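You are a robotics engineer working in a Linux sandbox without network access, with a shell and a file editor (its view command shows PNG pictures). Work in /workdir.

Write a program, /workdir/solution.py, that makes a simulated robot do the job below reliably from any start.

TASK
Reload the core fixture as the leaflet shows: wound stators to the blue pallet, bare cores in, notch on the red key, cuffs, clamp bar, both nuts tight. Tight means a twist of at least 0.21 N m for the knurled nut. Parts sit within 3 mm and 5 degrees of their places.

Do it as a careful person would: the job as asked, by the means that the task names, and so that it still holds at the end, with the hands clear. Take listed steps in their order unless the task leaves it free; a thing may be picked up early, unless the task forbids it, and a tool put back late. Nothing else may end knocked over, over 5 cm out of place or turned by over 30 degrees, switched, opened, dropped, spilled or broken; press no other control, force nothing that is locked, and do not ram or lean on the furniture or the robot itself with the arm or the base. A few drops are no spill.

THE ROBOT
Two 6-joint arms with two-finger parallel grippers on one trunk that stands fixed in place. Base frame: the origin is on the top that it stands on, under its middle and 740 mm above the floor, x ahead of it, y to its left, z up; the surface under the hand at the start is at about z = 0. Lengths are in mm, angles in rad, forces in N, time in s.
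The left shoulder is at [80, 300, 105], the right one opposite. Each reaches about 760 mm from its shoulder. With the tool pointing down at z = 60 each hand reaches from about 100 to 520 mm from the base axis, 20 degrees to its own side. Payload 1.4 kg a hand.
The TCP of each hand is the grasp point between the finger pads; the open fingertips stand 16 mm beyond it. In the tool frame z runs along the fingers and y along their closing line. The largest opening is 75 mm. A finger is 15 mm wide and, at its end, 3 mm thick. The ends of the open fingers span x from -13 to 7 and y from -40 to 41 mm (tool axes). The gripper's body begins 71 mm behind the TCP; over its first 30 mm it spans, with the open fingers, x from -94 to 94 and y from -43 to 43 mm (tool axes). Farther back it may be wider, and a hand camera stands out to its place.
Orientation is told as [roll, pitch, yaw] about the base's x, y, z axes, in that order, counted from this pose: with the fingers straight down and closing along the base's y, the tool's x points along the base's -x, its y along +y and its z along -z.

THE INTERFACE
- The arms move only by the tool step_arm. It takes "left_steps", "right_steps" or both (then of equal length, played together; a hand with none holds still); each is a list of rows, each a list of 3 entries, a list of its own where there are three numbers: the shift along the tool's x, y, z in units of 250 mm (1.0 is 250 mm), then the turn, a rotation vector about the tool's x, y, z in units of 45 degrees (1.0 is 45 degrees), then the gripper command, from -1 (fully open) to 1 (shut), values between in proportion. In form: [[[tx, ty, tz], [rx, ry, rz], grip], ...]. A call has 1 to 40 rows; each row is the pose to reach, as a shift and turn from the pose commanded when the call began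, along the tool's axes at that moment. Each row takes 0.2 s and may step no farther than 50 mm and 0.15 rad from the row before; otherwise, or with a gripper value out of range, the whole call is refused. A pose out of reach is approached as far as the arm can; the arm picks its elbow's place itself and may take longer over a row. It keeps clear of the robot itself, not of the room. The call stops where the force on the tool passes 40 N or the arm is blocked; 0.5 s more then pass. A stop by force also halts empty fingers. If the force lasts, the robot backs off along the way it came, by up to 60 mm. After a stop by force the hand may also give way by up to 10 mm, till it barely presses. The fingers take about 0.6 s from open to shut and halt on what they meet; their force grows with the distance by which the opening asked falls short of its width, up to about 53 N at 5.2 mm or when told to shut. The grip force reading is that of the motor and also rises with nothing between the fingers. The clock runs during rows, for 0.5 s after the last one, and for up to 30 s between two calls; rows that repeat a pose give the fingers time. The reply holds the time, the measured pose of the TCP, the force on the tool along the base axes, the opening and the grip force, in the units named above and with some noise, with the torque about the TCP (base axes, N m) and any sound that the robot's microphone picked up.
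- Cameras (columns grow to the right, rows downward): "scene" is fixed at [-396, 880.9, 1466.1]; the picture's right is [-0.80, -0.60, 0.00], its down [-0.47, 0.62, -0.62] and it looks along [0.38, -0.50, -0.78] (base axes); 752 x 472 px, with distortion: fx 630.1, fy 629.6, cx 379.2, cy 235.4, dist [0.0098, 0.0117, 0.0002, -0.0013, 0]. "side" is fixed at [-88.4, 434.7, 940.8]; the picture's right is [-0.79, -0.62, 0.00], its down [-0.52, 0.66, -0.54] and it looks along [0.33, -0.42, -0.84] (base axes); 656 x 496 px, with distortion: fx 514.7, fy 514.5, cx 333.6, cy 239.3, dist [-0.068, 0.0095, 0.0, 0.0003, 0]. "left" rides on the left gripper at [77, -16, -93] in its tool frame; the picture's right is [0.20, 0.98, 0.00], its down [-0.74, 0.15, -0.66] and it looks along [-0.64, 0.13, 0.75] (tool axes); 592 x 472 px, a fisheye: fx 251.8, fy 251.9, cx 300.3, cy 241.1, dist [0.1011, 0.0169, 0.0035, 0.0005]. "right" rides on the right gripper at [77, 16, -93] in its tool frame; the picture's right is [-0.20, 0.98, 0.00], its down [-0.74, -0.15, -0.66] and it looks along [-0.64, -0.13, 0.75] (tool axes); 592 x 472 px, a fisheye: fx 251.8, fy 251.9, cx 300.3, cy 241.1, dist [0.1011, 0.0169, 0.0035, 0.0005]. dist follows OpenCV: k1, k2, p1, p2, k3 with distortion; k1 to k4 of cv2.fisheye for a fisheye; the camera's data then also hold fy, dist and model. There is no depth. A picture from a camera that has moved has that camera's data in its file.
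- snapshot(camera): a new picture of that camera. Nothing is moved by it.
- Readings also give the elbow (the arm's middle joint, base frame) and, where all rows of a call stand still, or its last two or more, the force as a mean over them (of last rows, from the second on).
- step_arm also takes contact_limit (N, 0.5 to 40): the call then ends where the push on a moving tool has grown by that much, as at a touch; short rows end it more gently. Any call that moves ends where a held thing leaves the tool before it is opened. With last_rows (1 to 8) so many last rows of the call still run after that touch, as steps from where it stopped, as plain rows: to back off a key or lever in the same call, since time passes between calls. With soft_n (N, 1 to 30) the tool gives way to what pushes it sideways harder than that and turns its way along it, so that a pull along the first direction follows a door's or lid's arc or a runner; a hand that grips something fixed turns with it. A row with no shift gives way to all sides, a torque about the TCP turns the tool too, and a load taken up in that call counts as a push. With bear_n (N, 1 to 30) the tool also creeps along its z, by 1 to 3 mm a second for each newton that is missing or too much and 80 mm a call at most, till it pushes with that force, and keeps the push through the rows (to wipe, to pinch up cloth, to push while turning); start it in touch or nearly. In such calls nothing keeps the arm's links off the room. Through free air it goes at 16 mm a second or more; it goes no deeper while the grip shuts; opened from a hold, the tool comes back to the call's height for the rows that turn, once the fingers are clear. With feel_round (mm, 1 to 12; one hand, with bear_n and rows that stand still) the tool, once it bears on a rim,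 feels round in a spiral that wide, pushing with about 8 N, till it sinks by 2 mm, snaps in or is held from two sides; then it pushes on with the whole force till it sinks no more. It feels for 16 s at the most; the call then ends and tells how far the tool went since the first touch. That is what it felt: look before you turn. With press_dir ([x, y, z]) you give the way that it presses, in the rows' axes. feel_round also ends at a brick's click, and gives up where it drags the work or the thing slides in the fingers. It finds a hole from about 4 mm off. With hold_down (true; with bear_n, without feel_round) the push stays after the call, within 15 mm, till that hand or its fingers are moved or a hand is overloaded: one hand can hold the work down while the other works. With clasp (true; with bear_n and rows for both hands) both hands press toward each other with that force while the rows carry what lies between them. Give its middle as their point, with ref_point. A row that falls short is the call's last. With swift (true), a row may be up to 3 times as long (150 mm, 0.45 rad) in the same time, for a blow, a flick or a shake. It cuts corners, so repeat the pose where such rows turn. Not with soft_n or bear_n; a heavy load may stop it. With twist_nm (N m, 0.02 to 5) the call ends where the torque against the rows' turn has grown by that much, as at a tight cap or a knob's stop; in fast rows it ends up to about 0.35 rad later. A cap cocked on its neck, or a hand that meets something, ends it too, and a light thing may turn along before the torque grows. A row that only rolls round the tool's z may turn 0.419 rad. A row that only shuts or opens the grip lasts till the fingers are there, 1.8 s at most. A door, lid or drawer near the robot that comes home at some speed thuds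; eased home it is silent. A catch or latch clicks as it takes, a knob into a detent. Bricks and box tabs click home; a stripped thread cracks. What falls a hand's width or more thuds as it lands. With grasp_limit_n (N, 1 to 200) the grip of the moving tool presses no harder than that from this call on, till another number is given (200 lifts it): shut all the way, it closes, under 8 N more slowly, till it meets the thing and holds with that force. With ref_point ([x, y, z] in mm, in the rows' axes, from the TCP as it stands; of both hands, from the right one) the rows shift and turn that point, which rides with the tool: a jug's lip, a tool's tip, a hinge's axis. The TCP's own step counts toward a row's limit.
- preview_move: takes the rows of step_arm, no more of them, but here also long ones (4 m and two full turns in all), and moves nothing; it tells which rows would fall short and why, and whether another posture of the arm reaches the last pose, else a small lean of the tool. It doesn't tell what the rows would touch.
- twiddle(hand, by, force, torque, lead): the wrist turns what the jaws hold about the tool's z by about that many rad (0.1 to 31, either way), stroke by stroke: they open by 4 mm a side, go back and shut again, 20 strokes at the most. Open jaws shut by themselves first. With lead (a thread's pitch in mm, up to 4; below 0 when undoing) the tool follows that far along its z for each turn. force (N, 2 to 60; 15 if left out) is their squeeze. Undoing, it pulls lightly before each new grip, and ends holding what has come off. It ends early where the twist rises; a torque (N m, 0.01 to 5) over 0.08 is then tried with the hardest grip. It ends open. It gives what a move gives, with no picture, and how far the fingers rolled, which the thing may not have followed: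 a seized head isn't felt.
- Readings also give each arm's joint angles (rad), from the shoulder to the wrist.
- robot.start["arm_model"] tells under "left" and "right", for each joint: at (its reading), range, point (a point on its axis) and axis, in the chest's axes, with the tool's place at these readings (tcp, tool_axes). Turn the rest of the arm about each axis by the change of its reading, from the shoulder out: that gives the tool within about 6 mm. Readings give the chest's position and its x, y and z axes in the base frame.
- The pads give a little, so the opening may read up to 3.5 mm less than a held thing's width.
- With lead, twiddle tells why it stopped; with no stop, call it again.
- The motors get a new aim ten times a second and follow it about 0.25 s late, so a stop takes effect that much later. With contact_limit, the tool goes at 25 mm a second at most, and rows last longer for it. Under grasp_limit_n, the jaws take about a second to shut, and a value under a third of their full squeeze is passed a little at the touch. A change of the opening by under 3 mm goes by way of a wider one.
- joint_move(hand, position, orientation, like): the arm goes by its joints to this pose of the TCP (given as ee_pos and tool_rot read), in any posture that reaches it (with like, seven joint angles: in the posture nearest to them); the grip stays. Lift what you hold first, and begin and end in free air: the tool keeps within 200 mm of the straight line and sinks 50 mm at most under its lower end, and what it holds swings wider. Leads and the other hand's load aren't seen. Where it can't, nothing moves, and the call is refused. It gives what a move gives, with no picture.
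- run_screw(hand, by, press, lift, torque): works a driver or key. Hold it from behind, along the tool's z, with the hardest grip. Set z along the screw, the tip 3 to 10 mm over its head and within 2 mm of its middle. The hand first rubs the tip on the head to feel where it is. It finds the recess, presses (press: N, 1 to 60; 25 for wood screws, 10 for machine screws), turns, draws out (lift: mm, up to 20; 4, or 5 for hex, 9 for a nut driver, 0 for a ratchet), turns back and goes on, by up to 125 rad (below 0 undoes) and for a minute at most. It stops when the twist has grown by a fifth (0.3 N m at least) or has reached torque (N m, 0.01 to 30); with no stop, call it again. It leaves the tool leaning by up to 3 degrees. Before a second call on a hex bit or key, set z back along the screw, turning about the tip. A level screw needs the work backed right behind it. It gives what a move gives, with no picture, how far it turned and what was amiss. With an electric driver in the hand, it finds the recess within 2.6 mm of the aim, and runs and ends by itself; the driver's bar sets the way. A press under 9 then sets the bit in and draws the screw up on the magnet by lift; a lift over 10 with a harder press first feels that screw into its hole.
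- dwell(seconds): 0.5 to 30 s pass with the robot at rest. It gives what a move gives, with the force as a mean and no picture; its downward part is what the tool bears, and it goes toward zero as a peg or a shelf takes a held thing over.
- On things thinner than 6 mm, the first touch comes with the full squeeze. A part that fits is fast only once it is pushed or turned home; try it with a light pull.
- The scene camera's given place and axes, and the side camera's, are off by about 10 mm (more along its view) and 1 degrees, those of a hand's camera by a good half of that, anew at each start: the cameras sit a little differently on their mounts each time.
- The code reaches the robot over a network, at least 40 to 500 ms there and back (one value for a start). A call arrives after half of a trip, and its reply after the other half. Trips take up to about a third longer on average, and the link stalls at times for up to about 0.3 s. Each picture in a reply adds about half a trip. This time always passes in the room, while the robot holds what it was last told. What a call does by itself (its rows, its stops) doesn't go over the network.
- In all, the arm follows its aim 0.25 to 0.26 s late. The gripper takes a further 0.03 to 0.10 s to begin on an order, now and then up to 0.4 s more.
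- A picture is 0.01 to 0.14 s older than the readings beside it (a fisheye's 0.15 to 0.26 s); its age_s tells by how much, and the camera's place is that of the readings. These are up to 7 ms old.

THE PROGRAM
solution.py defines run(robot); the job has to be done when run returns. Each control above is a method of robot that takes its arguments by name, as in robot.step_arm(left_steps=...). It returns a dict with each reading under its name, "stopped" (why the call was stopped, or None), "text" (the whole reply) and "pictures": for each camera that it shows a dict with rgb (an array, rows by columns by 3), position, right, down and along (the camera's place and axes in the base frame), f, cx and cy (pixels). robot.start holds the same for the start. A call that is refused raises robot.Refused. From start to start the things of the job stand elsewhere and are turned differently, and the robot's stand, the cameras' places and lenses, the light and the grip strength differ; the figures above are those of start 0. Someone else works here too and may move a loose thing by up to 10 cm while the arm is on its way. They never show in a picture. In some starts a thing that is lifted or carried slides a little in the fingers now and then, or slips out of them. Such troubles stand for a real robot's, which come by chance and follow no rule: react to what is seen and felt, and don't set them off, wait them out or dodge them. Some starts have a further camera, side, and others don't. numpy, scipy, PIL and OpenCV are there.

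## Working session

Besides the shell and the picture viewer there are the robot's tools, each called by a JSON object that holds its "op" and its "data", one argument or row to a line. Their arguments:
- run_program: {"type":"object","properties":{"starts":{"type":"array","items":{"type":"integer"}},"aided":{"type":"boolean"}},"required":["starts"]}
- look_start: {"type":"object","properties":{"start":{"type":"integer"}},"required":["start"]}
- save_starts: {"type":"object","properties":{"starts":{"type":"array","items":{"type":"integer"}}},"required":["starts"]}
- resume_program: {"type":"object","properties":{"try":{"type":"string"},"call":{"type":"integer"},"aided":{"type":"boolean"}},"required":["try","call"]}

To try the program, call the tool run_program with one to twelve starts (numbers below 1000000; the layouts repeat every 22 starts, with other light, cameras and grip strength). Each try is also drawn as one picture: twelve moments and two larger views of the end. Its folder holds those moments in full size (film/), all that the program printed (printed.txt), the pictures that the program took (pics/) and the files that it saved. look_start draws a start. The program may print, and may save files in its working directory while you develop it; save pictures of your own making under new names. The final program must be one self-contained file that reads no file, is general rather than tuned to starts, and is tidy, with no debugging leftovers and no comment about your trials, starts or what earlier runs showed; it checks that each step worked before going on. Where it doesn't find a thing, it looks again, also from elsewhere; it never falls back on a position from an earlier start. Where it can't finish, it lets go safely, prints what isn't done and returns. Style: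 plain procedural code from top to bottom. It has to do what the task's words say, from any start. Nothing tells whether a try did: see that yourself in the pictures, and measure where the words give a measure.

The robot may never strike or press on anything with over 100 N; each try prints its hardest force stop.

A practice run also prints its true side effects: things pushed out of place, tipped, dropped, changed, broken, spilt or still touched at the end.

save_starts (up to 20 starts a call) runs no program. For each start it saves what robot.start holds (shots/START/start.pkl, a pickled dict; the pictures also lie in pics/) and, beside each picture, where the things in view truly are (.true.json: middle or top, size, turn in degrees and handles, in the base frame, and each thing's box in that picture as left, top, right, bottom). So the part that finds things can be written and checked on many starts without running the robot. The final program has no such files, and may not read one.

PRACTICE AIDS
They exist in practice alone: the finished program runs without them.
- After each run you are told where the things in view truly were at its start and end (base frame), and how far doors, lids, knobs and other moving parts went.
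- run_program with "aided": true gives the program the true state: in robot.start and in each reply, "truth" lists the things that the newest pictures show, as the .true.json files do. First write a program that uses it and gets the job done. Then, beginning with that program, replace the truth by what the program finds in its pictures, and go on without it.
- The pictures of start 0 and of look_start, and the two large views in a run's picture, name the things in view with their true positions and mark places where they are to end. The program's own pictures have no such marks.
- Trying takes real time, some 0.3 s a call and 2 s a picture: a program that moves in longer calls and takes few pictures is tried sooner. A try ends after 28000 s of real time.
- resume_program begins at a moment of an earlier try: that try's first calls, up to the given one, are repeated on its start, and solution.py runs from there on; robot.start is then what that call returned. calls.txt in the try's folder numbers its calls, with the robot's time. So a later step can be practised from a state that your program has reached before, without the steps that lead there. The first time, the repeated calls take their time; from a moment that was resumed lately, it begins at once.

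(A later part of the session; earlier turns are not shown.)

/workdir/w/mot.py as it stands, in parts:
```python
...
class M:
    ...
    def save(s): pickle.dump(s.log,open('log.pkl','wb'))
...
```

View /workdir/w/b.png

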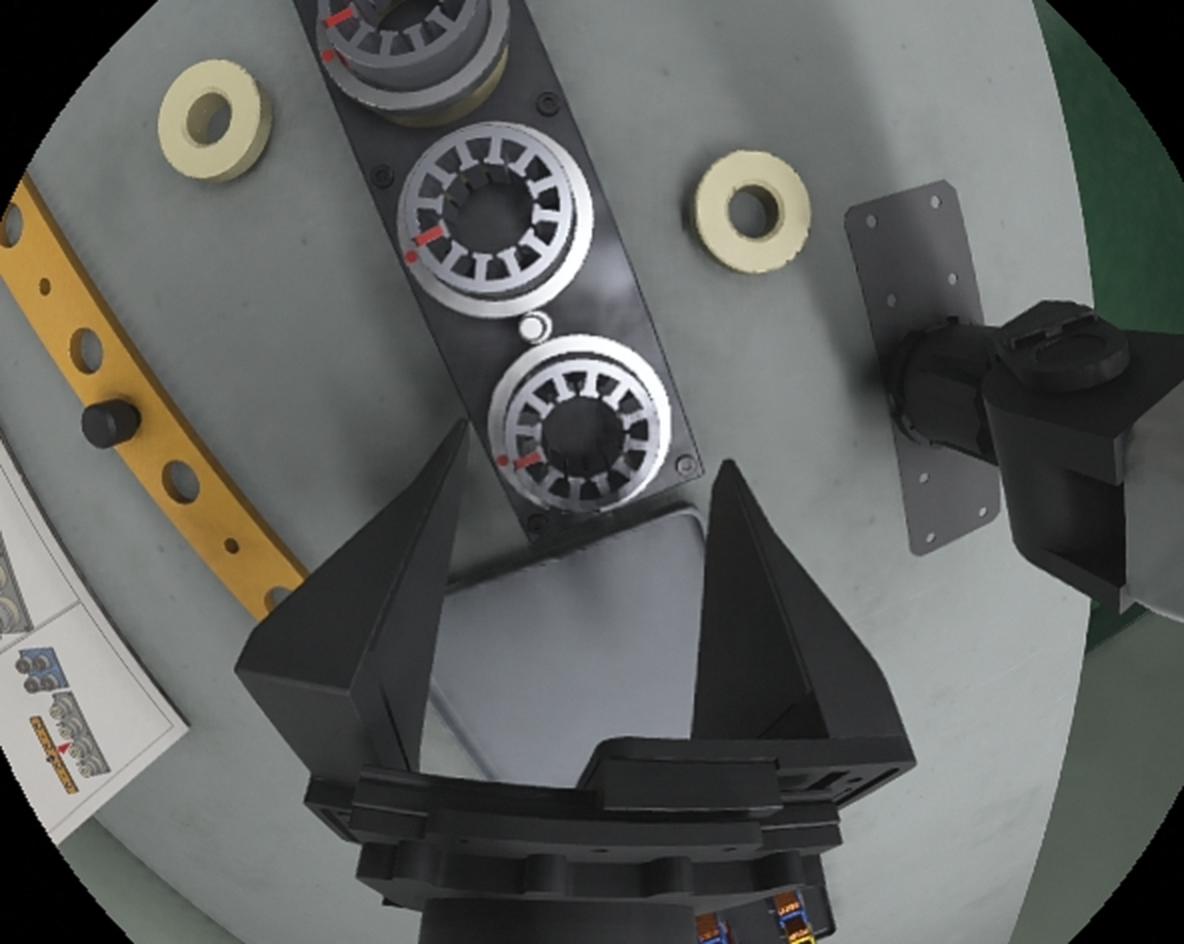

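```bash
cd /workdir/w; timeout 400 python fake.py 131 2>&1 | tail -5 | cut -c1-250; diff final_038.py sol.py; cp sol.py final_048.py; rm -rf src_048; cp -r ../src src_048
```

```text
The fixture is reloaded.
3534 rows
231a232
> # The balls on the fingers shift as they shut.
234a236
> GUARD_SHUT = np.array([(0, y, 0) for y in [-33] * 4 + [33] * 4 + [0] * 3])
1237c1239
< def body_room(hand, q):
---
> def body_room(hand, q, shut=False):
1240c1242,1243
<     balls, shoulder, elbow = carry(tool, GUARD_BALLS[:, :3] * mirror), points[..., 1:2, :], points[..., 2:3, :]
---
>     balls = carry(tool, (GUARD_BALLS[:, :3] + shut * GUARD_SHUT) * mirror)
>     shoulder, elbow = points[..., 1:2, :], points[..., 2:3, :]
1460a1464
> FINGER_WAIST = np.array([-2.0, 0.0, 5.0])
1491c1495,1496
<         guard = np.minimum(body_room(hand, q[usable]), body_room(hand, np.where(np.isnan(above), q[usable], above)) + 3)
---
>         above = np.where(np.isnan(above), q[usable], above)
>         guard = np.minimum(body_room(hand, q[usable], opening == 0), body_room(hand, above, opening == 0) + 3)
1674a1680,1697
> def drag_plan(part):
>     """The best way to pull a standing part aside: its cost, the hand, its hold in the bore, and the shift."""
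>     kind, (centre, rot), solids, options = part["kind"], part["pose"], all_solids(part), []
>     hull = carry(part["pose"], hull_points(kind))
>     shifts = np.vstack([length * turn(2, YAWS[::3])[..., 0] for length in (35, 60)])
>     swept = sum(closeness(hull + share * shifts[:, None], solids, -3) for share in (0.35, 0.7, 1))
>     yaw, pitch, roll = np.random.default_rng(0).uniform(-1, 1, (3, 3000))
>     rots = turn(2, np.pi * yaw) @ turn(1, 0.8 * pitch) @ turn(0, 0.7 * roll) @ TOOL_DOWN
>     places = np.r_[centre[:2], hull[:, 2].max()] - rots @ FINGER_WAIST
>     for hand in HANDS:
>         later = swept + [grasp_costs(hand, kind, (centre + shift, rot), solids).min() for shift in shifts]
>         shift = shifts[later.argmin()]
>         costs = (tool_costs(hand, (places, rots), 0, all_solids()) + later.min()
>                  + tool_costs(hand, (places + shift, rots), 0, solids))
>         options.append((costs.min(), hand, invert((places[costs.argmin()] - centre, rots[costs.argmin()])), shift))
>     return min(options, key=lambda option: option[0])
> 
> 
1877a1901,1920
> def drag_out(robot, part):
>     """Pulls a standing part that no grasp fits to a roomier place, with the shut fingertips in its bore."""
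>     if part["kind"] in ("bar", "nut") or np.sin(tilt_of(part["pose"])) > 0.35 or cheapest(pick_costs(part)) < CROWDED:
>         return
>     cost, hand, hold, shift = drag_plan(part)
>     if cost > 1.5 * COST_LIMIT:
>         return
>     set_opening(robot, hand, 0)
>     hover = lifted(hand, joints_for(hand, (part["pose"][0], np.eye(3)), hold), HOVER)
>     if not (take_turn(robot, hand, hover, 0) and check_on(robot, hand, part)):
>         return
>     centre, rot = part["pose"]
>     route = [joints_for(hand, (centre + step, np.eye(3)), hold) for step in (30 * UP, 15 * UP, 0, shift / 2, shift)]
>     if (follow(robot, hand, route[:2], 10) and steer(robot, hand, hold, (centre + 15 * UP, np.eye(3)), GRIP_LEAST)
>             and follow(robot, hand, route[2:3], 5) and follow(robot, hand, route[3:], 5)):
>         part["pose"] = centre + 0.85 * shift, rot
>     rise(robot, hand, HOVER)
>     check_on(robot, hand, part)
> 
> 
2118a2162,2163
>             if part["misses"] in (1, 3):
>                 drag_out(robot, part)
```

```bash
cd /workdir/w; sed -n '/^def joint_room/,/^def body_room/p' sol.py; cp final_048.py ../solution.py
```

```text
def joint_room(hand, q):
    """How far the joints are from their limits and the elbow from being straight."""
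    q = q - arm_numbers(hand, OFFSET)
    room = np.minimum(q - JOINT_LOW, JOINT_HIGH - q).min(-1)
    return np.nan_to_num(np.minimum(room, q[..., 2] - 0.45), nan=-1.0)


def body_room(hand, q, shut=False):
```

{"op": "run_program", "data": {
  "starts": [444,445,446,447,448,449,450,451,452,453,454,455]
}}

```text
start 444: the program ran to its end; ended at 996 s after 394 calls; force stops 0; side effects: none; picture: runs/048_start444/film.png
truly, at the start (base frame, mm): small wound stator middle [101.0, -12.0, 25.0], turned -119.0 degrees; small bare core middle [347.0, 29.0, 13.0], turned 104.0 degrees; nylon cuff middle [444.0, 185.0, 9.0], turned 102.0 degrees; small wound stator middle [306.0, -93.0, 31.0], turned -174.0 degrees; small bare core middle [267.0, 170.0, 17.0], turned 178.0 degrees; nylon cuff middle [348.0, -44.0, 9.0], turned 17.0 degrees; small wound stator middle [403.0, -312.0, 25.0], turned -153.0 degrees; small bare core middle [69.0, 145.0, 13.0], turned 84.0 degrees; nylon cuff middle [128.0, -62.0, 9.0], turned 78.0 degrees; small wound stator middle [503.0, -352.0, 25.0], turned 65.0 degrees; small bare core middle [207.0, 339.0, 13.0], turned -15.0 degrees; nylon cuff middle [322.0, -186.0, 9.0], turned -108.0 degrees; clamp bar middle [446.0, -93.0, 16.0], turned -89.0 degrees; knurled nut middle [138.0, -219.0, 9.0], turned 120.0 degrees; knurled nut middle [379.0, -445.0, 9.0], turned 161.0 degrees; mandrel nut middle [390.0, 445.0, 12.0], turned -90.0 degrees
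truly, at the end (base frame, mm): small wound stator middle [241.0, -316.0, 35.0], turned 26.0 degrees; small bare core middle [245.0, -206.0, 43.0], turned -91.0 degrees; nylon cuff middle [244.0, 46.0, 57.0], turned 55.0 degrees; small wound stator middle [241.0, -394.0, 35.0], turned -133.0 degrees; small bare core middle [245.0, -122.0, 43.0], turned -90.0 degrees; nylon cuff middle [245.0, -38.0, 57.0], turned 97.0 degrees; small wound stator middle [319.0, -316.0, 35.0], turned 168.0 degrees; small bare core middle [245.0, 46.0, 43.0], turned -90.0 degrees; nylon cuff middle [245.0, -122.0, 57.0], turned 143.0 degrees; small wound stator middle [319.0, -394.0, 35.0], turned -83.0 degrees; small bare core middle [245.0, -38.0, 43.0], turned -90.0 degrees; nylon cuff middle [245.0, -206.0, 57.0], turned 171.0 degrees; clamp bar middle [245.0, -80.0, 82.0], turned -90.0 degrees; knurled nut middle [245.0, -164.0, 83.0], turned -100.0 degrees; knurled nut middle [245.0, 4.0, 83.0], turned 7.0 degrees; blue pole middle [239.0, 473.0, 25.0], turned 180.0 degrees
The fixture is reloaded.

start 445: the program ran to its end; ended at 1089 s after 401 calls; force stops 0; side effects: none; picture: runs/048_start445/film.png
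truly, at the start (base frame, mm): small wound stator middle [163.0, 426.0, 25.0], turned -95.0 degrees; small bare core middle [133.0, 184.0, 13.0], turned 175.0 degrees; nylon cuff middle [358.0, 98.0, 9.0], turned -91.0 degrees; small wound stator middle [319.0, 319.0, 29.0], turned -116.0 degrees; small bare core middle [425.0, 434.0, 13.0], turned 160.0 degrees; nylon cuff middle [74.0, -77.0, 9.0], turned -8.0 degrees; small wound stator middle [435.0, -196.0, 25.0], turned 118.0 degrees; small bare core middle [280.0, 466.0, 13.0], turned 161.0 degrees; nylon cuff middle [316.0, -29.0, 9.0], turned 124.0 degrees; small wound stator middle [315.0, 65.0, 34.0], turned 15.0 degrees; small bare core middle [437.0, 266.0, 13.0], turned -69.0 degrees; nylon cuff middle [343.0, -115.0, 9.0], turned -96.0 degrees; clamp bar middle [438.0, 26.0, 16.0], turned -86.0 degrees; knurled nut middle [371.0, -286.0, 9.0], turned -71.0 degrees; knurled nut middle [524.0, -251.0, 9.0], turned -98.0 degrees; grey core tray middle [288.0, 300.0, 7.0], turned -90.0 degrees
truly, at the end (base frame, mm): small wound stator middle [319.0, -216.0, 35.0], turned 121.0 degrees; small bare core middle [245.0, -106.0, 43.0], turned -90.0 degrees; nylon cuff middle [245.0, -22.0, 57.0], turned -139.0 degrees; small wound stator middle [241.0, -216.0, 35.0], turned -12.0 degrees; small bare core middle [245.0, 146.0, 43.0], turned -90.0 degrees; nylon cuff middle [245.0, 146.0, 57.0], turned -85.0 degrees; small wound stator middle [241.0, -294.0, 35.0], turned -16.0 degrees; small bare core middle [245.0, 62.0, 43.0], turned -90.0 degrees; nylon cuff middle [245.0, 62.0, 57.0], turned 34.0 degrees; small wound stator middle [319.0, -294.0, 35.0], turned 53.0 degrees; small bare core middle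 [245.0, -22.0, 43.0], turned -90.0 degrees; nylon cuff middle [245.0, -106.0, 57.0], turned -88.0 degrees; clamp bar middle [245.0, 19.0, 82.0], turned -90.0 degrees; knurled nut middle [245.0, 104.0, 83.0], turned -173.0 degrees; knurled nut middle [245.0, -64.0, 83.0], turned 122.0 degrees; blue pole middle [239.0, 573.0, 25.0], turned 180.0 degrees
The fixture is reloaded.

start 446: the program ran to its end; ended at 1616 s after 582 calls; force stops 0; side effects: none; picture: runs/048_start446/film.png
truly, at the start (base frame, mm): small wound stator middle [166.0, -3.0, 25.0], turned -146.0 degrees; small bare core middle [421.0, 315.0, 13.0], turned 172.0 degrees; nylon cuff middle [346.0, 97.0, 9.0], turned -148.0 degrees; small wound stator middle [297.0, -26.0, 38.0], turned -82.0 degrees; small bare core middle [405.0, 210.0, 13.0], turned -15.0 degrees; nylon cuff middle [316.0, 4.0, 11.0], turned -93.0 degrees; small wound stator middle [310.0, -117.0, 30.0], turned 101.0 degrees; small bare core middle [82.0, 90.0, 13.0], turned -4.0 degrees; nylon cuff middle [349.0, -183.0, 9.0], turned -28.0 degrees; small wound stator middle [420.0, -295.0, 25.0], turned -42.0 degrees; small bare core middle [250.0, 388.0, 13.0], turned -114.0 degrees; nylon cuff middle [258.0, -445.0, 9.0], turned 124.0 degrees; clamp bar middle [467.0, -36.0, 16.0], turned -85.0 degrees; knurled nut middle [609.0, -236.0, 9.0], turned -113.0 degrees; knurled nut middle [143.0, -118.0, 9.0], turned -62.0 degrees; grey core tray middle [233.0, 272.0, 7.0], turned -89.0 degrees
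truly, at the end (base frame, mm): small wound stator middle [241.0, -266.0, 35.0], turned 57.0 degrees; small bare core middle [245.0, -72.0, 43.0], turned -90.0 degrees; nylon cuff middle [245.0, 97.0, 58.0], turned -173.0 degrees; small wound stator middle [319.0, -344.0, 35.0], turned -42.0 degrees; small bare core middle [245.0, 96.0, 43.0], turned -90.0 degrees; nylon cuff middle [245.0, 12.0, 58.0], turned 172.0 degrees; small wound stator middle [319.0, -266.0, 35.0], turned 158.0 degrees; small bare core middle [245.0, -156.0, 43.0], turned -90.0 degrees; nylon cuff middle [245.0, -156.0, 57.0], turned -15.0 degrees; small wound stator middle [241.0, -344.0, 35.0], turned 111.0 degrees; small bare core middle [245.0, 12.0, 43.0], turned -90.0 degrees; nylon cuff middle [245.0, -72.0, 58.0], turned -110.0 degrees; clamp bar middle [245.0, -29.0, 82.0], turned -90.0 degrees; knurled nut middle [245.0, -114.0, 83.0], turned 60.0 degrees; knurled nut middle [192.0, -214.0, 14.0], turned -45.0 degrees; blue pole middle [239.0, 523.0, 25.0], turned 180.0 degrees
Not done: both nuts tight.

start 447: the program ran to its end; ended at 1167 s after 449 calls; force stops 0; side effects: none; picture: runs/048_start447/film.png
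truly, at the start (base frame, mm): small wound stator middle [274.0, 203.0, 25.0], turned 151.0 degrees; small bare core middle [92.0, -88.0, 13.0], turned -178.0 degrees; nylon cuff middle [334.0, -75.0, 9.0], turned -55.0 degrees; small wound stator middle [324.0, -206.0, 25.0], turned 15.0 degrees; small bare core middle [425.0, 50.0, 13.0], turned 97.0 degrees; nylon cuff middle [471.0, 164.0, 9.0], turned 112.0 degrees; small wound stator middle [444.0, -577.0, 28.0], turned -40.0 degrees; small bare core middle [229.0, 99.0, 17.0], turned 25.0 degrees; nylon cuff middle [350.0, -161.0, 13.0], turned -68.0 degrees; small wound stator middle [395.0, -112.0, 28.0], turned -140.0 degrees; small bare core middle [132.0, 131.0, 13.0], turned 155.0 degrees; nylon cuff middle [172.0, -370.0, 9.0], turned 69.0 degrees; clamp bar middle [456.0, -173.0, 16.0], turned -96.0 degrees; knurled nut middle [330.0, -325.0, 9.0], turned -86.0 degrees; knurled nut middle [434.0, -502.0, 9.0], turned -167.0 degrees; mandrel nut middle [390.0, 345.0, 12.0], turned -90.0 degrees
truly, at the end (base frame, mm): small wound stator middle [240.0, -494.0, 35.0], turned 112.0 degrees; small bare core middle [245.0, -138.0, 43.0], turned -90.0 degrees; nylon cuff middle [245.0, -138.0, 57.0], turned 42.0 degrees; small wound stator middle [319.0, -495.0, 35.0], turned 104.0 degrees; small bare core middle [245.0, -54.0, 43.0], turned -90.0 degrees; nylon cuff middle [245.0, -54.0, 57.0], turned 65.0 degrees; small wound stator middle [242.0, -416.0, 35.0], turned 60.0 degrees; small bare core middle [245.0, -306.0, 43.0], turned -90.0 degrees; nylon cuff middle [245.0, -306.0, 57.0], turned 150.0 degrees; small wound stator middle [319.0, -416.0, 35.0], turned 117.0 degrees; small bare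 core middle [245.0, -222.0, 43.0], turned -90.0 degrees; nylon cuff middle [245.0, -222.0, 57.0], turned 18.0 degrees; clamp bar middle [245.0, -179.0, 82.0], turned -90.0 degrees; knurled nut middle [245.0, -264.0, 83.0], turned 25.0 degrees; knurled nut middle [245.0, -96.0, 83.0], turned 13.0 degrees; red pole middle [239.0, 497.0, 25.0], turned 180.0 degrees
The fixture is reloaded.

start 448: the program ran to its end; ended at 1169 s after 432 calls; force stops 0; side effects: none; picture: runs/048_start448/film.png
truly, at the start (base frame, mm): small wound stator middle [160.0, 197.0, 25.0], turned -109.0 degrees; small bare core middle [435.0, 249.0, 13.0], turned 84.0 degrees; nylon cuff middle [335.0, 227.0, 9.0], turned -83.0 degrees; small wound stator middle [245.0, 162.0, 43.0], turned -90.0 degrees; small bare core middle [291.0, 344.0, 17.0], turned -121.0 degrees; nylon cuff middle [171.0, -13.0, 9.0], turned 110.0 degrees; small wound stator middle [323.0, 163.0, 34.0], turned 51.0 degrees; small bare core middle [189.0, 326.0, 13.0], turned -84.0 degrees; nylon cuff middle [377.0, 45.0, 9.0], turned -107.0 degrees; small wound stator middle [315.0, -44.0, 42.0], turned -28.0 degrees; small bare core middle [145.0, 459.0, 13.0], turned 47.0 degrees; nylon cuff middle [320.0, -44.0, 9.0], turned -79.0 degrees; clamp bar middle [475.0, 2.0, 16.0], turned -83.0 degrees; knurled nut middle [358.0, 155.0, 12.0], turned -82.0 degrees; knurled nut middle [432.0, -210.0, 9.0], turned -74.0 degrees; grey core tray middle [305.0, 396.0, 7.0], turned -87.0 degrees
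truly, at the end (base frame, mm): small wound stator middle [131.0, 227.0, 28.0], turned -159.0 degrees; small bare core middle [435.0, 249.0, 13.0], turned 84.0 degrees; nylon cuff middle [335.0, 227.0, 9.0], turned -83.0 degrees; small wound stator middle [319.0, -116.0, 35.0], turned -6.0 degrees; small bare core middle [291.0, 344.0, 17.0], turned -121.0 degrees; nylon cuff middle [171.0, -13.0, 9.0], turned 110.0 degrees; small wound stator middle [242.0, -194.0, 35.0], turned 139.0 degrees; small bare core middle [189.0, 326.0, 13.0], turned -84.0 degrees; nylon cuff middle [377.0, 45.0, 9.0], turned -107.0 degrees; small wound stator middle [319.0, -194.0, 35.0], turned 66.0 degrees; small bare core middle [145.0, 459.0, 13.0], turned 47.0 degrees; nylon cuff middle [320.0, -44.0, 9.0], turned -79.0 degrees; clamp bar middle [475.0, 2.0, 16.0], turned -83.0 degrees; knurled nut middle [355.0, 158.0, 12.0], turned -79.0 degrees; knurled nut middle [432.0, -210.0, 9.0], turned -74.0 degrees; grey core tray middle [305.0, 396.0, 7.0], turned -87.0 degrees
Not done: wound stators onto the pallet; bare cores into the fixture; cuffs onto the cores; clamp bar onto the studs; both nuts tight.

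start 449: the program ran to its end; ended at 1135 s after 390 calls; force stops 0; side effects: none; picture: runs/048_start449/film.png
truly, at the start (base frame, mm): small wound stator middle [130.0, -4.0, 30.0], turned 105.0 degrees; small bare core middle [89.0, 468.0, 13.0], turned 142.0 degrees; nylon cuff middle [434.0, 374.0, 9.0], turned 140.0 degrees; small wound stator middle [298.0, -13.0, 25.0], turned 153.0 degrees; small bare core middle [454.0, 281.0, 13.0], turned -179.0 degrees; nylon cuff middle [284.0, 136.0, 9.0], turned 110.0 degrees; small wound stator middle [299.0, 292.0, 34.0], turned 135.0 degrees; small bare core middle [21.0, 127.0, 13.0], turned 107.0 degrees; nylon cuff middle [406.0, -266.0, 9.0], turned -43.0 degrees; small wound stator middle [378.0, -151.0, 25.0], turned -115.0 degrees; small bare core middle [180.0, 300.0, 17.0], turned 143.0 degrees; nylon cuff middle [107.0, 82.0, 9.0], turned -117.0 degrees; clamp bar middle [380.0, 70.0, 16.0], turned -90.0 degrees; knurled nut middle [132.0, -61.0, 9.0], turned 139.0 degrees; knurled nut middle [284.0, -90.0, 9.0], turned -44.0 degrees; grey core tray middle [236.0, 350.0, 7.0], turned -90.0 degrees
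truly, at the end (base frame, mm): small wound stator middle [191.0, -244.0, 35.0], turned -139.0 degrees; small bare core middle [195.0, 112.0, 43.0], turned -90.0 degrees; nylon cuff middle [195.0, 196.0, 57.0], turned 17.0 degrees; small wound stator middle [269.0, -244.0, 35.0], turned 73.0 degrees; small bare core middle [195.0, 28.0, 43.0], turned -89.0 degrees; nylon cuff middle [195.0, 112.0, 57.0], turned 8.0 degrees; small wound stator middle [191.0, -166.0, 35.0], turned 133.0 degrees; small bare core middle [195.0, -56.0, 43.0], turned -90.0 degrees; nylon cuff middle [195.0, -56.0, 57.0], turned 148.0 degrees; small wound stator middle [269.0, -165.0, 35.0], turned 151.0 degrees; small bare core middle [195.0, 196.0, 43.0], turned -90.0 degrees; nylon cuff middle [195.0, 28.0, 57.0], turned -171.0 degrees; clamp bar middle [195.0, 70.0, 82.0], turned 90.0 degrees; knurled nut middle [195.0, 154.0, 83.0], turned 46.0 degrees; knurled nut middle [195.0, -14.0, 83.0], turned 74.0 degrees; blue pole middle [257.0, 623.0, 25.0], turned 180.0 degrees
The fixture is reloaded.

start 450: the program ran to its end; ended at 1154 s after 476 calls; force stops 0; side effects: none; picture: runs/048_start450/film.png
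truly, at the start (base frame, mm): small wound stator middle [310.0, -80.0, 30.0], turned 100.0 degrees; small bare core middle [131.0, 188.0, 13.0], turned 119.0 degrees; nylon cuff middle [342.0, -173.0, 9.0], turned -78.0 degrees; small wound stator middle [147.0, 81.0, 25.0], turned 136.0 degrees; small bare core middle [245.0, 43.0, 17.0], turned -61.0 degrees; nylon cuff middle [465.0, 111.0, 9.0], turned -138.0 degrees; small wound stator middle [336.0, -280.0, 31.0], turned -12.0 degrees; small bare core middle [97.0, -101.0, 13.0], turned -63.0 degrees; nylon cuff middle [354.0, -324.0, 12.0], turned -64.0 degrees; small wound stator middle [379.0, -464.0, 29.0], turned 17.0 degrees; small bare core middle [144.0, -9.0, 13.0], turned -156.0 degrees; nylon cuff middle [164.0, -219.0, 9.0], turned -78.0 degrees; clamp bar middle [446.0, -193.0, 16.0], turned -88.0 degrees; knurled nut middle [424.0, -428.0, 9.0], turned -105.0 degrees; knurled nut middle [315.0, -240.0, 9.0], turned 8.0 degrees; mandrel nut middle [390.0, 345.0, 12.0], turned -90.0 degrees
truly, at the end (base frame, mm): small wound stator middle [319.0, -416.0, 35.0], turned 148.0 degrees; small bare core middle [245.0, -306.0, 43.0], turned -90.0 degrees; nylon cuff middle [245.0, -138.0, 57.0], turned -97.0 degrees; small wound stator middle [241.0, -494.0, 35.0], turned 9.0 degrees; small bare core middle [245.0, -54.0, 43.0], turned -90.0 degrees; nylon cuff middle [245.0, -54.0, 57.0], turned -13.0 degrees; small wound stator middle [241.0, -416.0, 35.0], turned 27.0 degrees; small bare core middle [245.0, -222.0, 43.0], turned -90.0 degrees; nylon cuff middle [246.0, -306.0, 57.0], turned -66.0 degrees; small wound stator middle [319.0, -494.0, 35.0], turned 85.0 degrees; small bare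 core middle [245.0, -138.0, 43.0], turned -89.0 degrees; nylon cuff middle [245.0, -222.0, 57.0], turned 29.0 degrees; clamp bar middle [245.0, -180.0, 82.0], turned -90.0 degrees; knurled nut middle [245.0, -96.0, 83.0], turned 121.0 degrees; knurled nut middle [245.0, -264.0, 83.0], turned 128.0 degrees; red pole middle [239.0, 497.0, 25.0], turned 180.0 degrees
The fixture is reloaded.

start 451: the program ran to its end; ended at 1342 s after 472 calls; force stops 0; side effects: none; picture: runs/048_start451/film.png
truly, at the start (base frame, mm): small wound stator middle [188.0, 514.0, 25.0], turned -3.0 degrees; small bare core middle [354.0, 472.0, 17.0], turned 113.0 degrees; nylon cuff middle [333.0, 232.0, 9.0], turned 34.0 degrees; small wound stator middle [339.0, 164.0, 25.0], turned -135.0 degrees; small bare core middle [433.0, 307.0, 13.0], turned 67.0 degrees; nylon cuff middle [154.0, 285.0, 9.0], turned 72.0 degrees; small wound stator middle [378.0, -10.0, 25.0], turned 10.0 degrees; small bare core middle [136.0, 186.0, 13.0], turned 161.0 degrees; nylon cuff middle [173.0, 90.0, 9.0], turned -144.0 degrees; small wound stator middle [156.0, -27.0, 25.0], turned 112.0 degrees; small bare core middle [256.0, 432.0, 17.0], turned 67.0 degrees; nylon cuff middle [349.0, -57.0, 9.0], turned -143.0 degrees; clamp bar middle [469.0, 72.0, 16.0], turned -93.0 degrees; knurled nut middle [427.0, -249.0, 9.0], turned -20.0 degrees; knurled nut middle [573.0, -110.0, 9.0], turned -111.0 degrees; grey core tray middle [312.0, 449.0, 7.0], turned -91.0 degrees
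truly, at the end (base frame, mm): small wound stator middle [241.0, -116.0, 35.0], turned -80.0 degrees; small bare core middle [245.0, 162.0, 43.0], turned -90.0 degrees; nylon cuff middle [245.0, 246.0, 57.0], turned 141.0 degrees; small wound stator middle [319.0, -116.0, 35.0], turned -35.0 degrees; small bare core middle [245.0, 78.0, 43.0], turned -90.0 degrees; nylon cuff middle [244.0, 162.0, 57.0], turned 7.0 degrees; small wound stator middle [241.0, -194.0, 35.0], turned 58.0 degrees; small bare core middle [245.0, 246.0, 43.0], turned -91.0 degrees; nylon cuff middle [245.0, 78.0, 57.0], turned -63.0 degrees; small wound stator middle [319.0, -194.0, 35.0], turned -9.0 degrees; small bare core middle [245.0, -6.0, 43.0], turned -89.0 degrees; nylon cuff middle [245.0, -6.0, 57.0], turned -121.0 degrees; clamp bar middle [246.0, 121.0, 82.0], turned -90.0 degrees; knurled nut middle [245.0, 36.0, 83.0], turned 121.0 degrees; knurled nut middle [245.0, 204.0, 83.0], turned -46.0 degrees; grey core tray middle [312.0, 449.0, 7.0], turned -91.0 degrees
The fixture is reloaded.

start 452: the program ran to its end; ended at 1091 s after 385 calls; force stops 0; side effects: none; picture: runs/048_start452/film.png
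truly, at the start (base frame, mm): small wound stator middle [247.0, 123.0, 36.0], turned -16.0 degrees; small bare core middle [130.0, 6.0, 13.0], turned -54.0 degrees; nylon cuff middle [332.0, 56.0, 9.0], turned -90.0 degrees; small wound stator middle [305.0, 1.0, 31.0], turned 98.0 degrees; small bare core middle [322.0, 204.0, 17.0], turned -170.0 degrees; nylon cuff middle [135.0, -141.0, 9.0], turned -109.0 degrees; small wound stator middle [403.0, -304.0, 25.0], turned -161.0 degrees; small bare core middle [474.0, 152.0, 13.0], turned 11.0 degrees; nylon cuff middle [320.0, -85.0, 9.0], turned 105.0 degrees; small wound stator middle [308.0, -172.0, 30.0], turned 94.0 degrees; small bare core middle [58.0, 107.0, 13.0], turned -17.0 degrees; nylon cuff middle [446.0, -367.0, 9.0], turned 147.0 degrees; clamp bar middle [426.0, -73.0, 16.0], turned -98.0 degrees; knurled nut middle [185.0, -212.0, 9.0], turned -165.0 degrees; knurled nut middle [314.0, -243.0, 9.0], turned -89.0 degrees; grey core tray middle [298.0, 198.0, 7.0], turned -88.0 degrees
truly, at the end (base frame, mm): small wound stator middle [241.0, -394.0, 35.0], turned -40.0 degrees; small bare core middle [245.0, 46.0, 43.0], turned -90.0 degrees; nylon cuff middle [245.0, 46.0, 57.0], turned -174.0 degrees; small wound stator middle [241.0, -316.0, 35.0], turned 160.0 degrees; small bare core middle [245.0, -122.0, 43.0], turned -90.0 degrees; nylon cuff middle [245.0, -206.0, 57.0], turned 40.0 degrees; small wound stator middle [319.0, -316.0, 35.0], turned -91.0 degrees; small bare core middle [245.0, -38.0, 43.0], turned -90.0 degrees; nylon cuff middle [245.0, -122.0, 57.0], turned -166.0 degrees; small wound stator middle [319.0, -394.0, 35.0], turned 156.0 degrees; small bare core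 middle [245.0, -206.0, 43.0], turned -90.0 degrees; nylon cuff middle [245.0, -38.0, 57.0], turned -105.0 degrees; clamp bar middle [245.0, -79.0, 82.0], turned -90.0 degrees; knurled nut middle [245.0, 4.0, 83.0], turned 65.0 degrees; knurled nut middle [245.0, -164.0, 83.0], turned 64.0 degrees; blue pole middle [239.0, 473.0, 25.0], turned 180.0 degrees
The fixture is reloaded.

start 453: the program ran to its end; ended at 1098 s after 435 calls; force stops 0; side effects: none; picture: runs/048_start453/film.png
truly, at the start (base frame, mm): small wound stator middle [148.0, 4.0, 25.0], turned 25.0 degrees; small bare core middle [106.0, 173.0, 13.0], turned -103.0 degrees; nylon cuff middle [356.0, 52.0, 9.0], turned -97.0 degrees; small wound stator middle [314.0, -38.0, 31.0], turned -66.0 degrees; small bare core middle [160.0, 294.0, 13.0], turned 87.0 degrees; nylon cuff middle [361.0, -41.0, 13.0], turned -101.0 degrees; small wound stator middle [397.0, -336.0, 25.0], turned 138.0 degrees; small bare core middle [429.0, 195.0, 17.0], turned 37.0 degrees; nylon cuff middle [351.0, -135.0, 9.0], turned 127.0 degrees; small wound stator middle [311.0, -215.0, 30.0], turned -99.0 degrees; small bare core middle [335.0, 242.0, 17.0], turned -105.0 degrees; nylon cuff middle [115.0, -142.0, 9.0], turned -146.0 degrees; clamp bar middle [452.0, -100.0, 16.0], turned -82.0 degrees; knurled nut middle [481.0, -331.0, 9.0], turned 38.0 degrees; knurled nut middle [443.0, -439.0, 9.0], turned 87.0 degrees; grey core tray middle [375.0, 194.0, 7.0], turned -95.0 degrees
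truly, at the end (base frame, mm): small wound stator middle [241.0, -394.0, 35.0], turned 142.0 degrees; small bare core middle [245.0, -206.0, 43.0], turned -91.0 degrees; nylon cuff middle [245.0, 46.0, 57.0], turned -138.0 degrees; small wound stator middle [319.0, -394.0, 35.0], turned -157.0 degrees; small bare core middle [245.0, -38.0, 43.0], turned -91.0 degrees; nylon cuff middle [245.0, -38.0, 57.0], turned -23.0 degrees; small wound stator middle [319.0, -316.0, 35.0], turned -170.0 degrees; small bare core middle [245.0, 46.0, 43.0], turned -90.0 degrees; nylon cuff middle [245.0, -122.0, 57.0], turned -124.0 degrees; small wound stator middle [241.0, -316.0, 35.0], turned -155.0 degrees; small bare core middle [245.0, -122.0, 43.0], turned -90.0 degrees; nylon cuff middle [246.0, -206.0, 57.0], turned 160.0 degrees; clamp bar middle [245.0, -79.0, 82.0], turned -90.0 degrees; knurled nut middle [245.0, -164.0, 83.0], turned -58.0 degrees; knurled nut middle [245.0, 4.0, 83.0], turned -74.0 degrees; blue pole middle [239.0, 473.0, 25.0], turned 180.0 degrees
The fixture is reloaded.

start 454: the program ran to its end; ended at 968 s after 361 calls; force stops 0; side effects: none; picture: runs/048_start454/film.png
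truly, at the start (base frame, mm): small wound stator middle [316.0, -145.0, 32.0], turned 75.0 degrees; small bare core middle [441.0, 26.0, 13.0], turned 114.0 degrees; nylon cuff middle [166.0, -183.0, 9.0], turned -82.0 degrees; small wound stator middle [145.0, 18.0, 25.0], turned 80.0 degrees; small bare core middle [339.0, 215.0, 13.0], turned 117.0 degrees; nylon cuff middle [320.0, -185.0, 13.0], turned -92.0 degrees; small wound stator middle [280.0, -370.0, 38.0], turned -147.0 degrees; small bare core middle [105.0, 114.0, 13.0], turned 74.0 degrees; nylon cuff middle [320.0, -68.0, 9.0], turned 49.0 degrees; small wound stator middle [486.0, -493.0, 33.0], turned 164.0 degrees; small bare core middle [244.0, 47.0, 17.0], turned 153.0 degrees; nylon cuff middle [170.0, -259.0, 9.0], turned -89.0 degrees; clamp bar middle [447.0, -209.0, 16.0], turned -92.0 degrees; knurled nut middle [347.0, -351.0, 9.0], turned -56.0 degrees; knurled nut middle [509.0, -461.0, 9.0], turned -112.0 degrees; mandrel nut middle [390.0, 345.0, 12.0], turned -90.0 degrees
truly, at the end (base frame, mm): small wound stator middle [241.0, -494.0, 35.0], turned -14.0 degrees; small bare core middle [245.0, -306.0, 43.0], turned -91.0 degrees; nylon cuff middle [245.0, -222.0, 57.0], turned 53.0 degrees; small wound stator middle [319.0, -494.0, 35.0], turned -22.0 degrees; small bare core middle [245.0, -54.0, 43.0], turned -90.0 degrees; nylon cuff middle [245.0, -306.0, 57.0], turned -162.0 degrees; small wound stator middle [319.0, -416.0, 35.0], turned 8.0 degrees; small bare core middle [245.0, -138.0, 43.0], turned -90.0 degrees; nylon cuff middle [245.0, -54.0, 57.0], turned 137.0 degrees; small wound stator middle [241.0, -416.0, 35.0], turned -50.0 degrees; small bare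 core middle [245.0, -222.0, 43.0], turned -90.0 degrees; nylon cuff middle [245.0, -138.0, 57.0], turned 13.0 degrees; clamp bar middle [245.0, -180.0, 82.0], turned -90.0 degrees; knurled nut middle [245.0, -264.0, 83.0], turned -17.0 degrees; knurled nut middle [245.0, -96.0, 83.0], turned -43.0 degrees; red pole middle [239.0, 497.0, 25.0], turned 180.0 degrees
The fixture is reloaded.

start 455: the program ran to its end; ended at 1084 s after 417 calls; force stops 0; side effects: none; picture: runs/048_start455/film.png
truly, at the start (base frame, mm): small wound stator middle [340.0, 81.0, 25.0], turned 2.0 degrees; small bare core middle [325.0, 289.0, 17.0], turned -67.0 degrees; nylon cuff middle [334.0, 190.0, 9.0], turned -96.0 degrees; small wound stator middle [382.0, -260.0, 33.0], turned 95.0 degrees; small bare core middle [331.0, 519.0, 13.0], turned -10.0 degrees; nylon cuff middle [359.0, 144.0, 9.0], turned 174.0 degrees; small wound stator middle [128.0, 159.0, 28.0], turned -149.0 degrees; small bare core middle [230.0, 390.0, 17.0], turned 171.0 degrees; nylon cuff middle [144.0, 82.0, 9.0], turned 155.0 degrees; small wound stator middle [320.0, -77.0, 31.0], turned 83.0 degrees; small bare core middle [492.0, 306.0, 13.0], turned -85.0 degrees; nylon cuff middle [361.0, -91.0, 13.0], turned -137.0 degrees; clamp bar middle [430.0, 70.0, 16.0], turned -90.0 degrees; knurled nut middle [485.0, 143.0, 9.0], turned 75.0 degrees; knurled nut middle [408.0, -235.0, 11.0], turned 175.0 degrees; grey core tray middle [283.0, 335.0, 7.0], turned -92.0 degrees
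truly, at the end (base frame, mm): small wound stator middle [241.0, -244.0, 35.0], turned -179.0 degrees; small bare core middle [245.0, 112.0, 43.0], turned -89.0 degrees; nylon cuff middle [245.0, 196.0, 57.0], turned 29.0 degrees; small wound stator middle [319.0, -244.0, 35.0], turned 29.0 degrees; small bare core middle [245.0, -56.0, 43.0], turned -90.0 degrees; nylon cuff middle [245.0, 28.0, 57.0], turned 71.0 degrees; small wound stator middle [241.0, -166.0, 35.0], turned -31.0 degrees; small bare core middle [245.0, 196.0, 43.0], turned -90.0 degrees; nylon cuff middle [245.0, -56.0, 57.0], turned 98.0 degrees; small wound stator middle [319.0, -166.0, 35.0], turned -82.0 degrees; small bare core middle [245.0, 28.0, 43.0], turned -90.0 degrees; nylon cuff middle [245.0, 112.0, 57.0], turned 122.0 degrees; clamp bar middle [245.0, 71.0, 82.0], turned -90.0 degrees; knurled nut middle [245.0, 154.0, 83.0], turned 59.0 degrees; knurled nut middle [245.0, -14.0, 83.0], turned 15.0 degrees; blue pole middle [239.0, 623.0, 25.0], turned 180.0 degrees
The fixture is reloaded.
```

```bash
cd /workdir; for s in 448 446; do echo $s; ls runs/048_start$s; ls runs/048_start$s/pics | grep -c png; done; ls w/*.py | tr '\n' ' '
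```

```text
448
calls.txt
film
film.png
pics
printed.txt
solution.py
151
446
calls.txt
film
film.png
pics
printed.txt
solution.py
160
```

View /workdir/runs/048_start448/film.png

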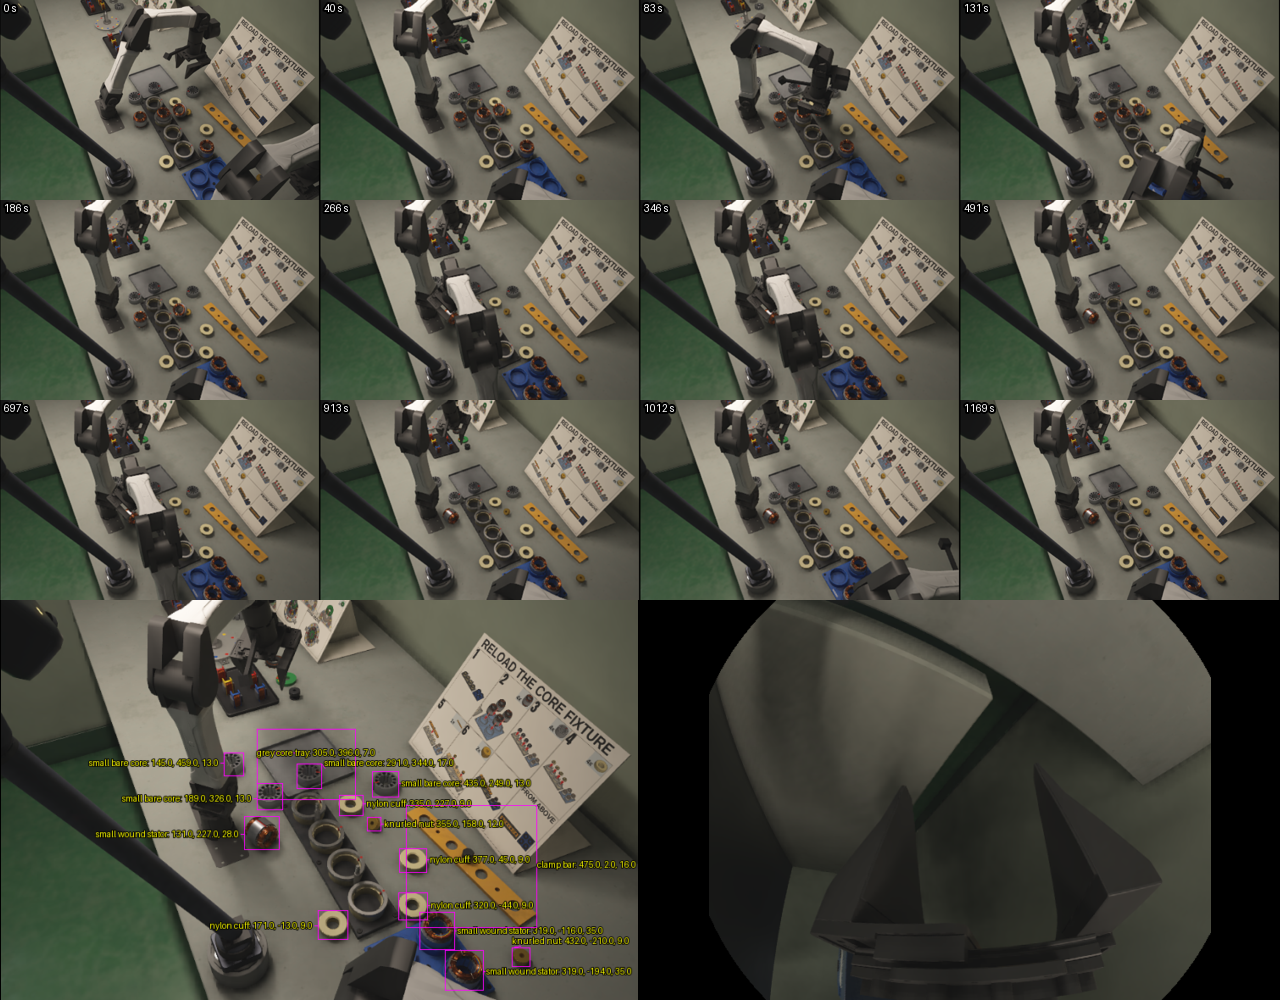

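View /workdir/runs/048_start446/film.png

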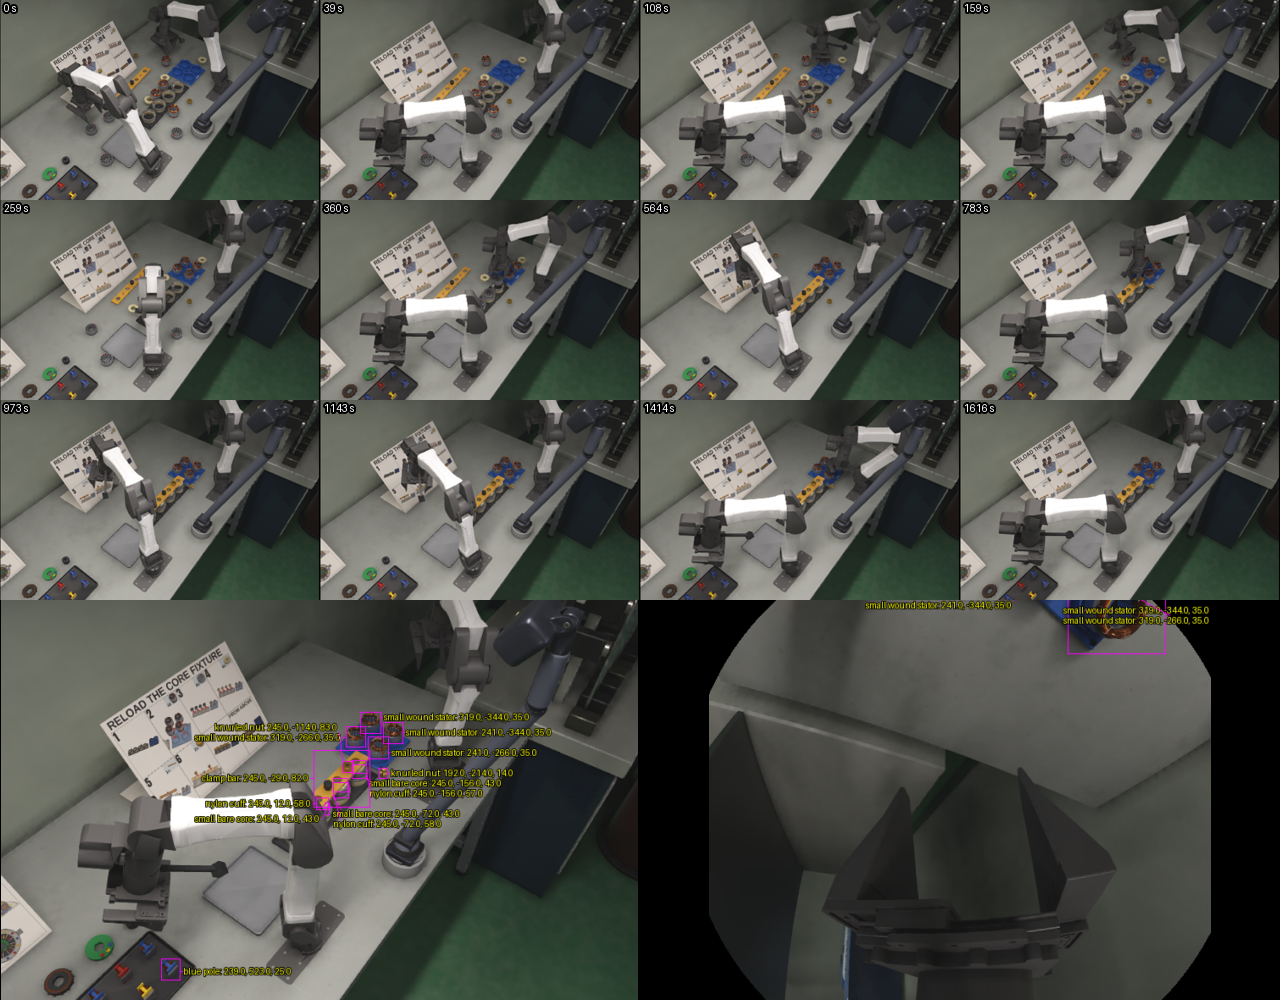

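```bash
cd /workdir/w; cat > m9.py <<'E'
import sys,glob,json,numpy as np
from PIL import Image,ImageDraw
run,t0,t1,out=sys.argv[1],float(sys.argv[2]),float(sys.argv[3]),sys.argv[4]
calls=[l.split() for l in open(f'../runs/{run}/calls.txt') if l[0].isdigit()]
snaps=[(int(c[0]),float(c[1])) for c in calls if c[3]=='snapshot']
fs=sorted(glob.glob(f'../runs/{run}/pics/*.png'),key=lambda f:int(f.split('/')[-1].split('_')[0]))
fs=fs[-len(snaps):]
sel=[(f,s) for f,s in zip(fs,snaps) if t0<=s[1]<=t1][:30]
W,H=296,236; im=Image.new('RGB',(W*6,H*((len(sel)+5)//6)))
for i,(f,s) in enumerate(sel):
    a=Image.open(f).convert('RGB').resize((W,H)); a=a.point(lambda v:min(255,int(v*1.4))); ImageDraw.Draw(a).text((2,2),'%d %.0fs %s'%(s[0],s[1],f.split('_')[-1][0]),fill=(255,255,0)); im.paste(a,(i%6*W,i//6*H))
im.save(out); print(len(fs),len(snaps),len(sel))
E
python m9.py 048_start448 235 480 a.png; python m9.py 048_start446 1100 1500 b.png
```

```text
147 147 23
156 156 30
```

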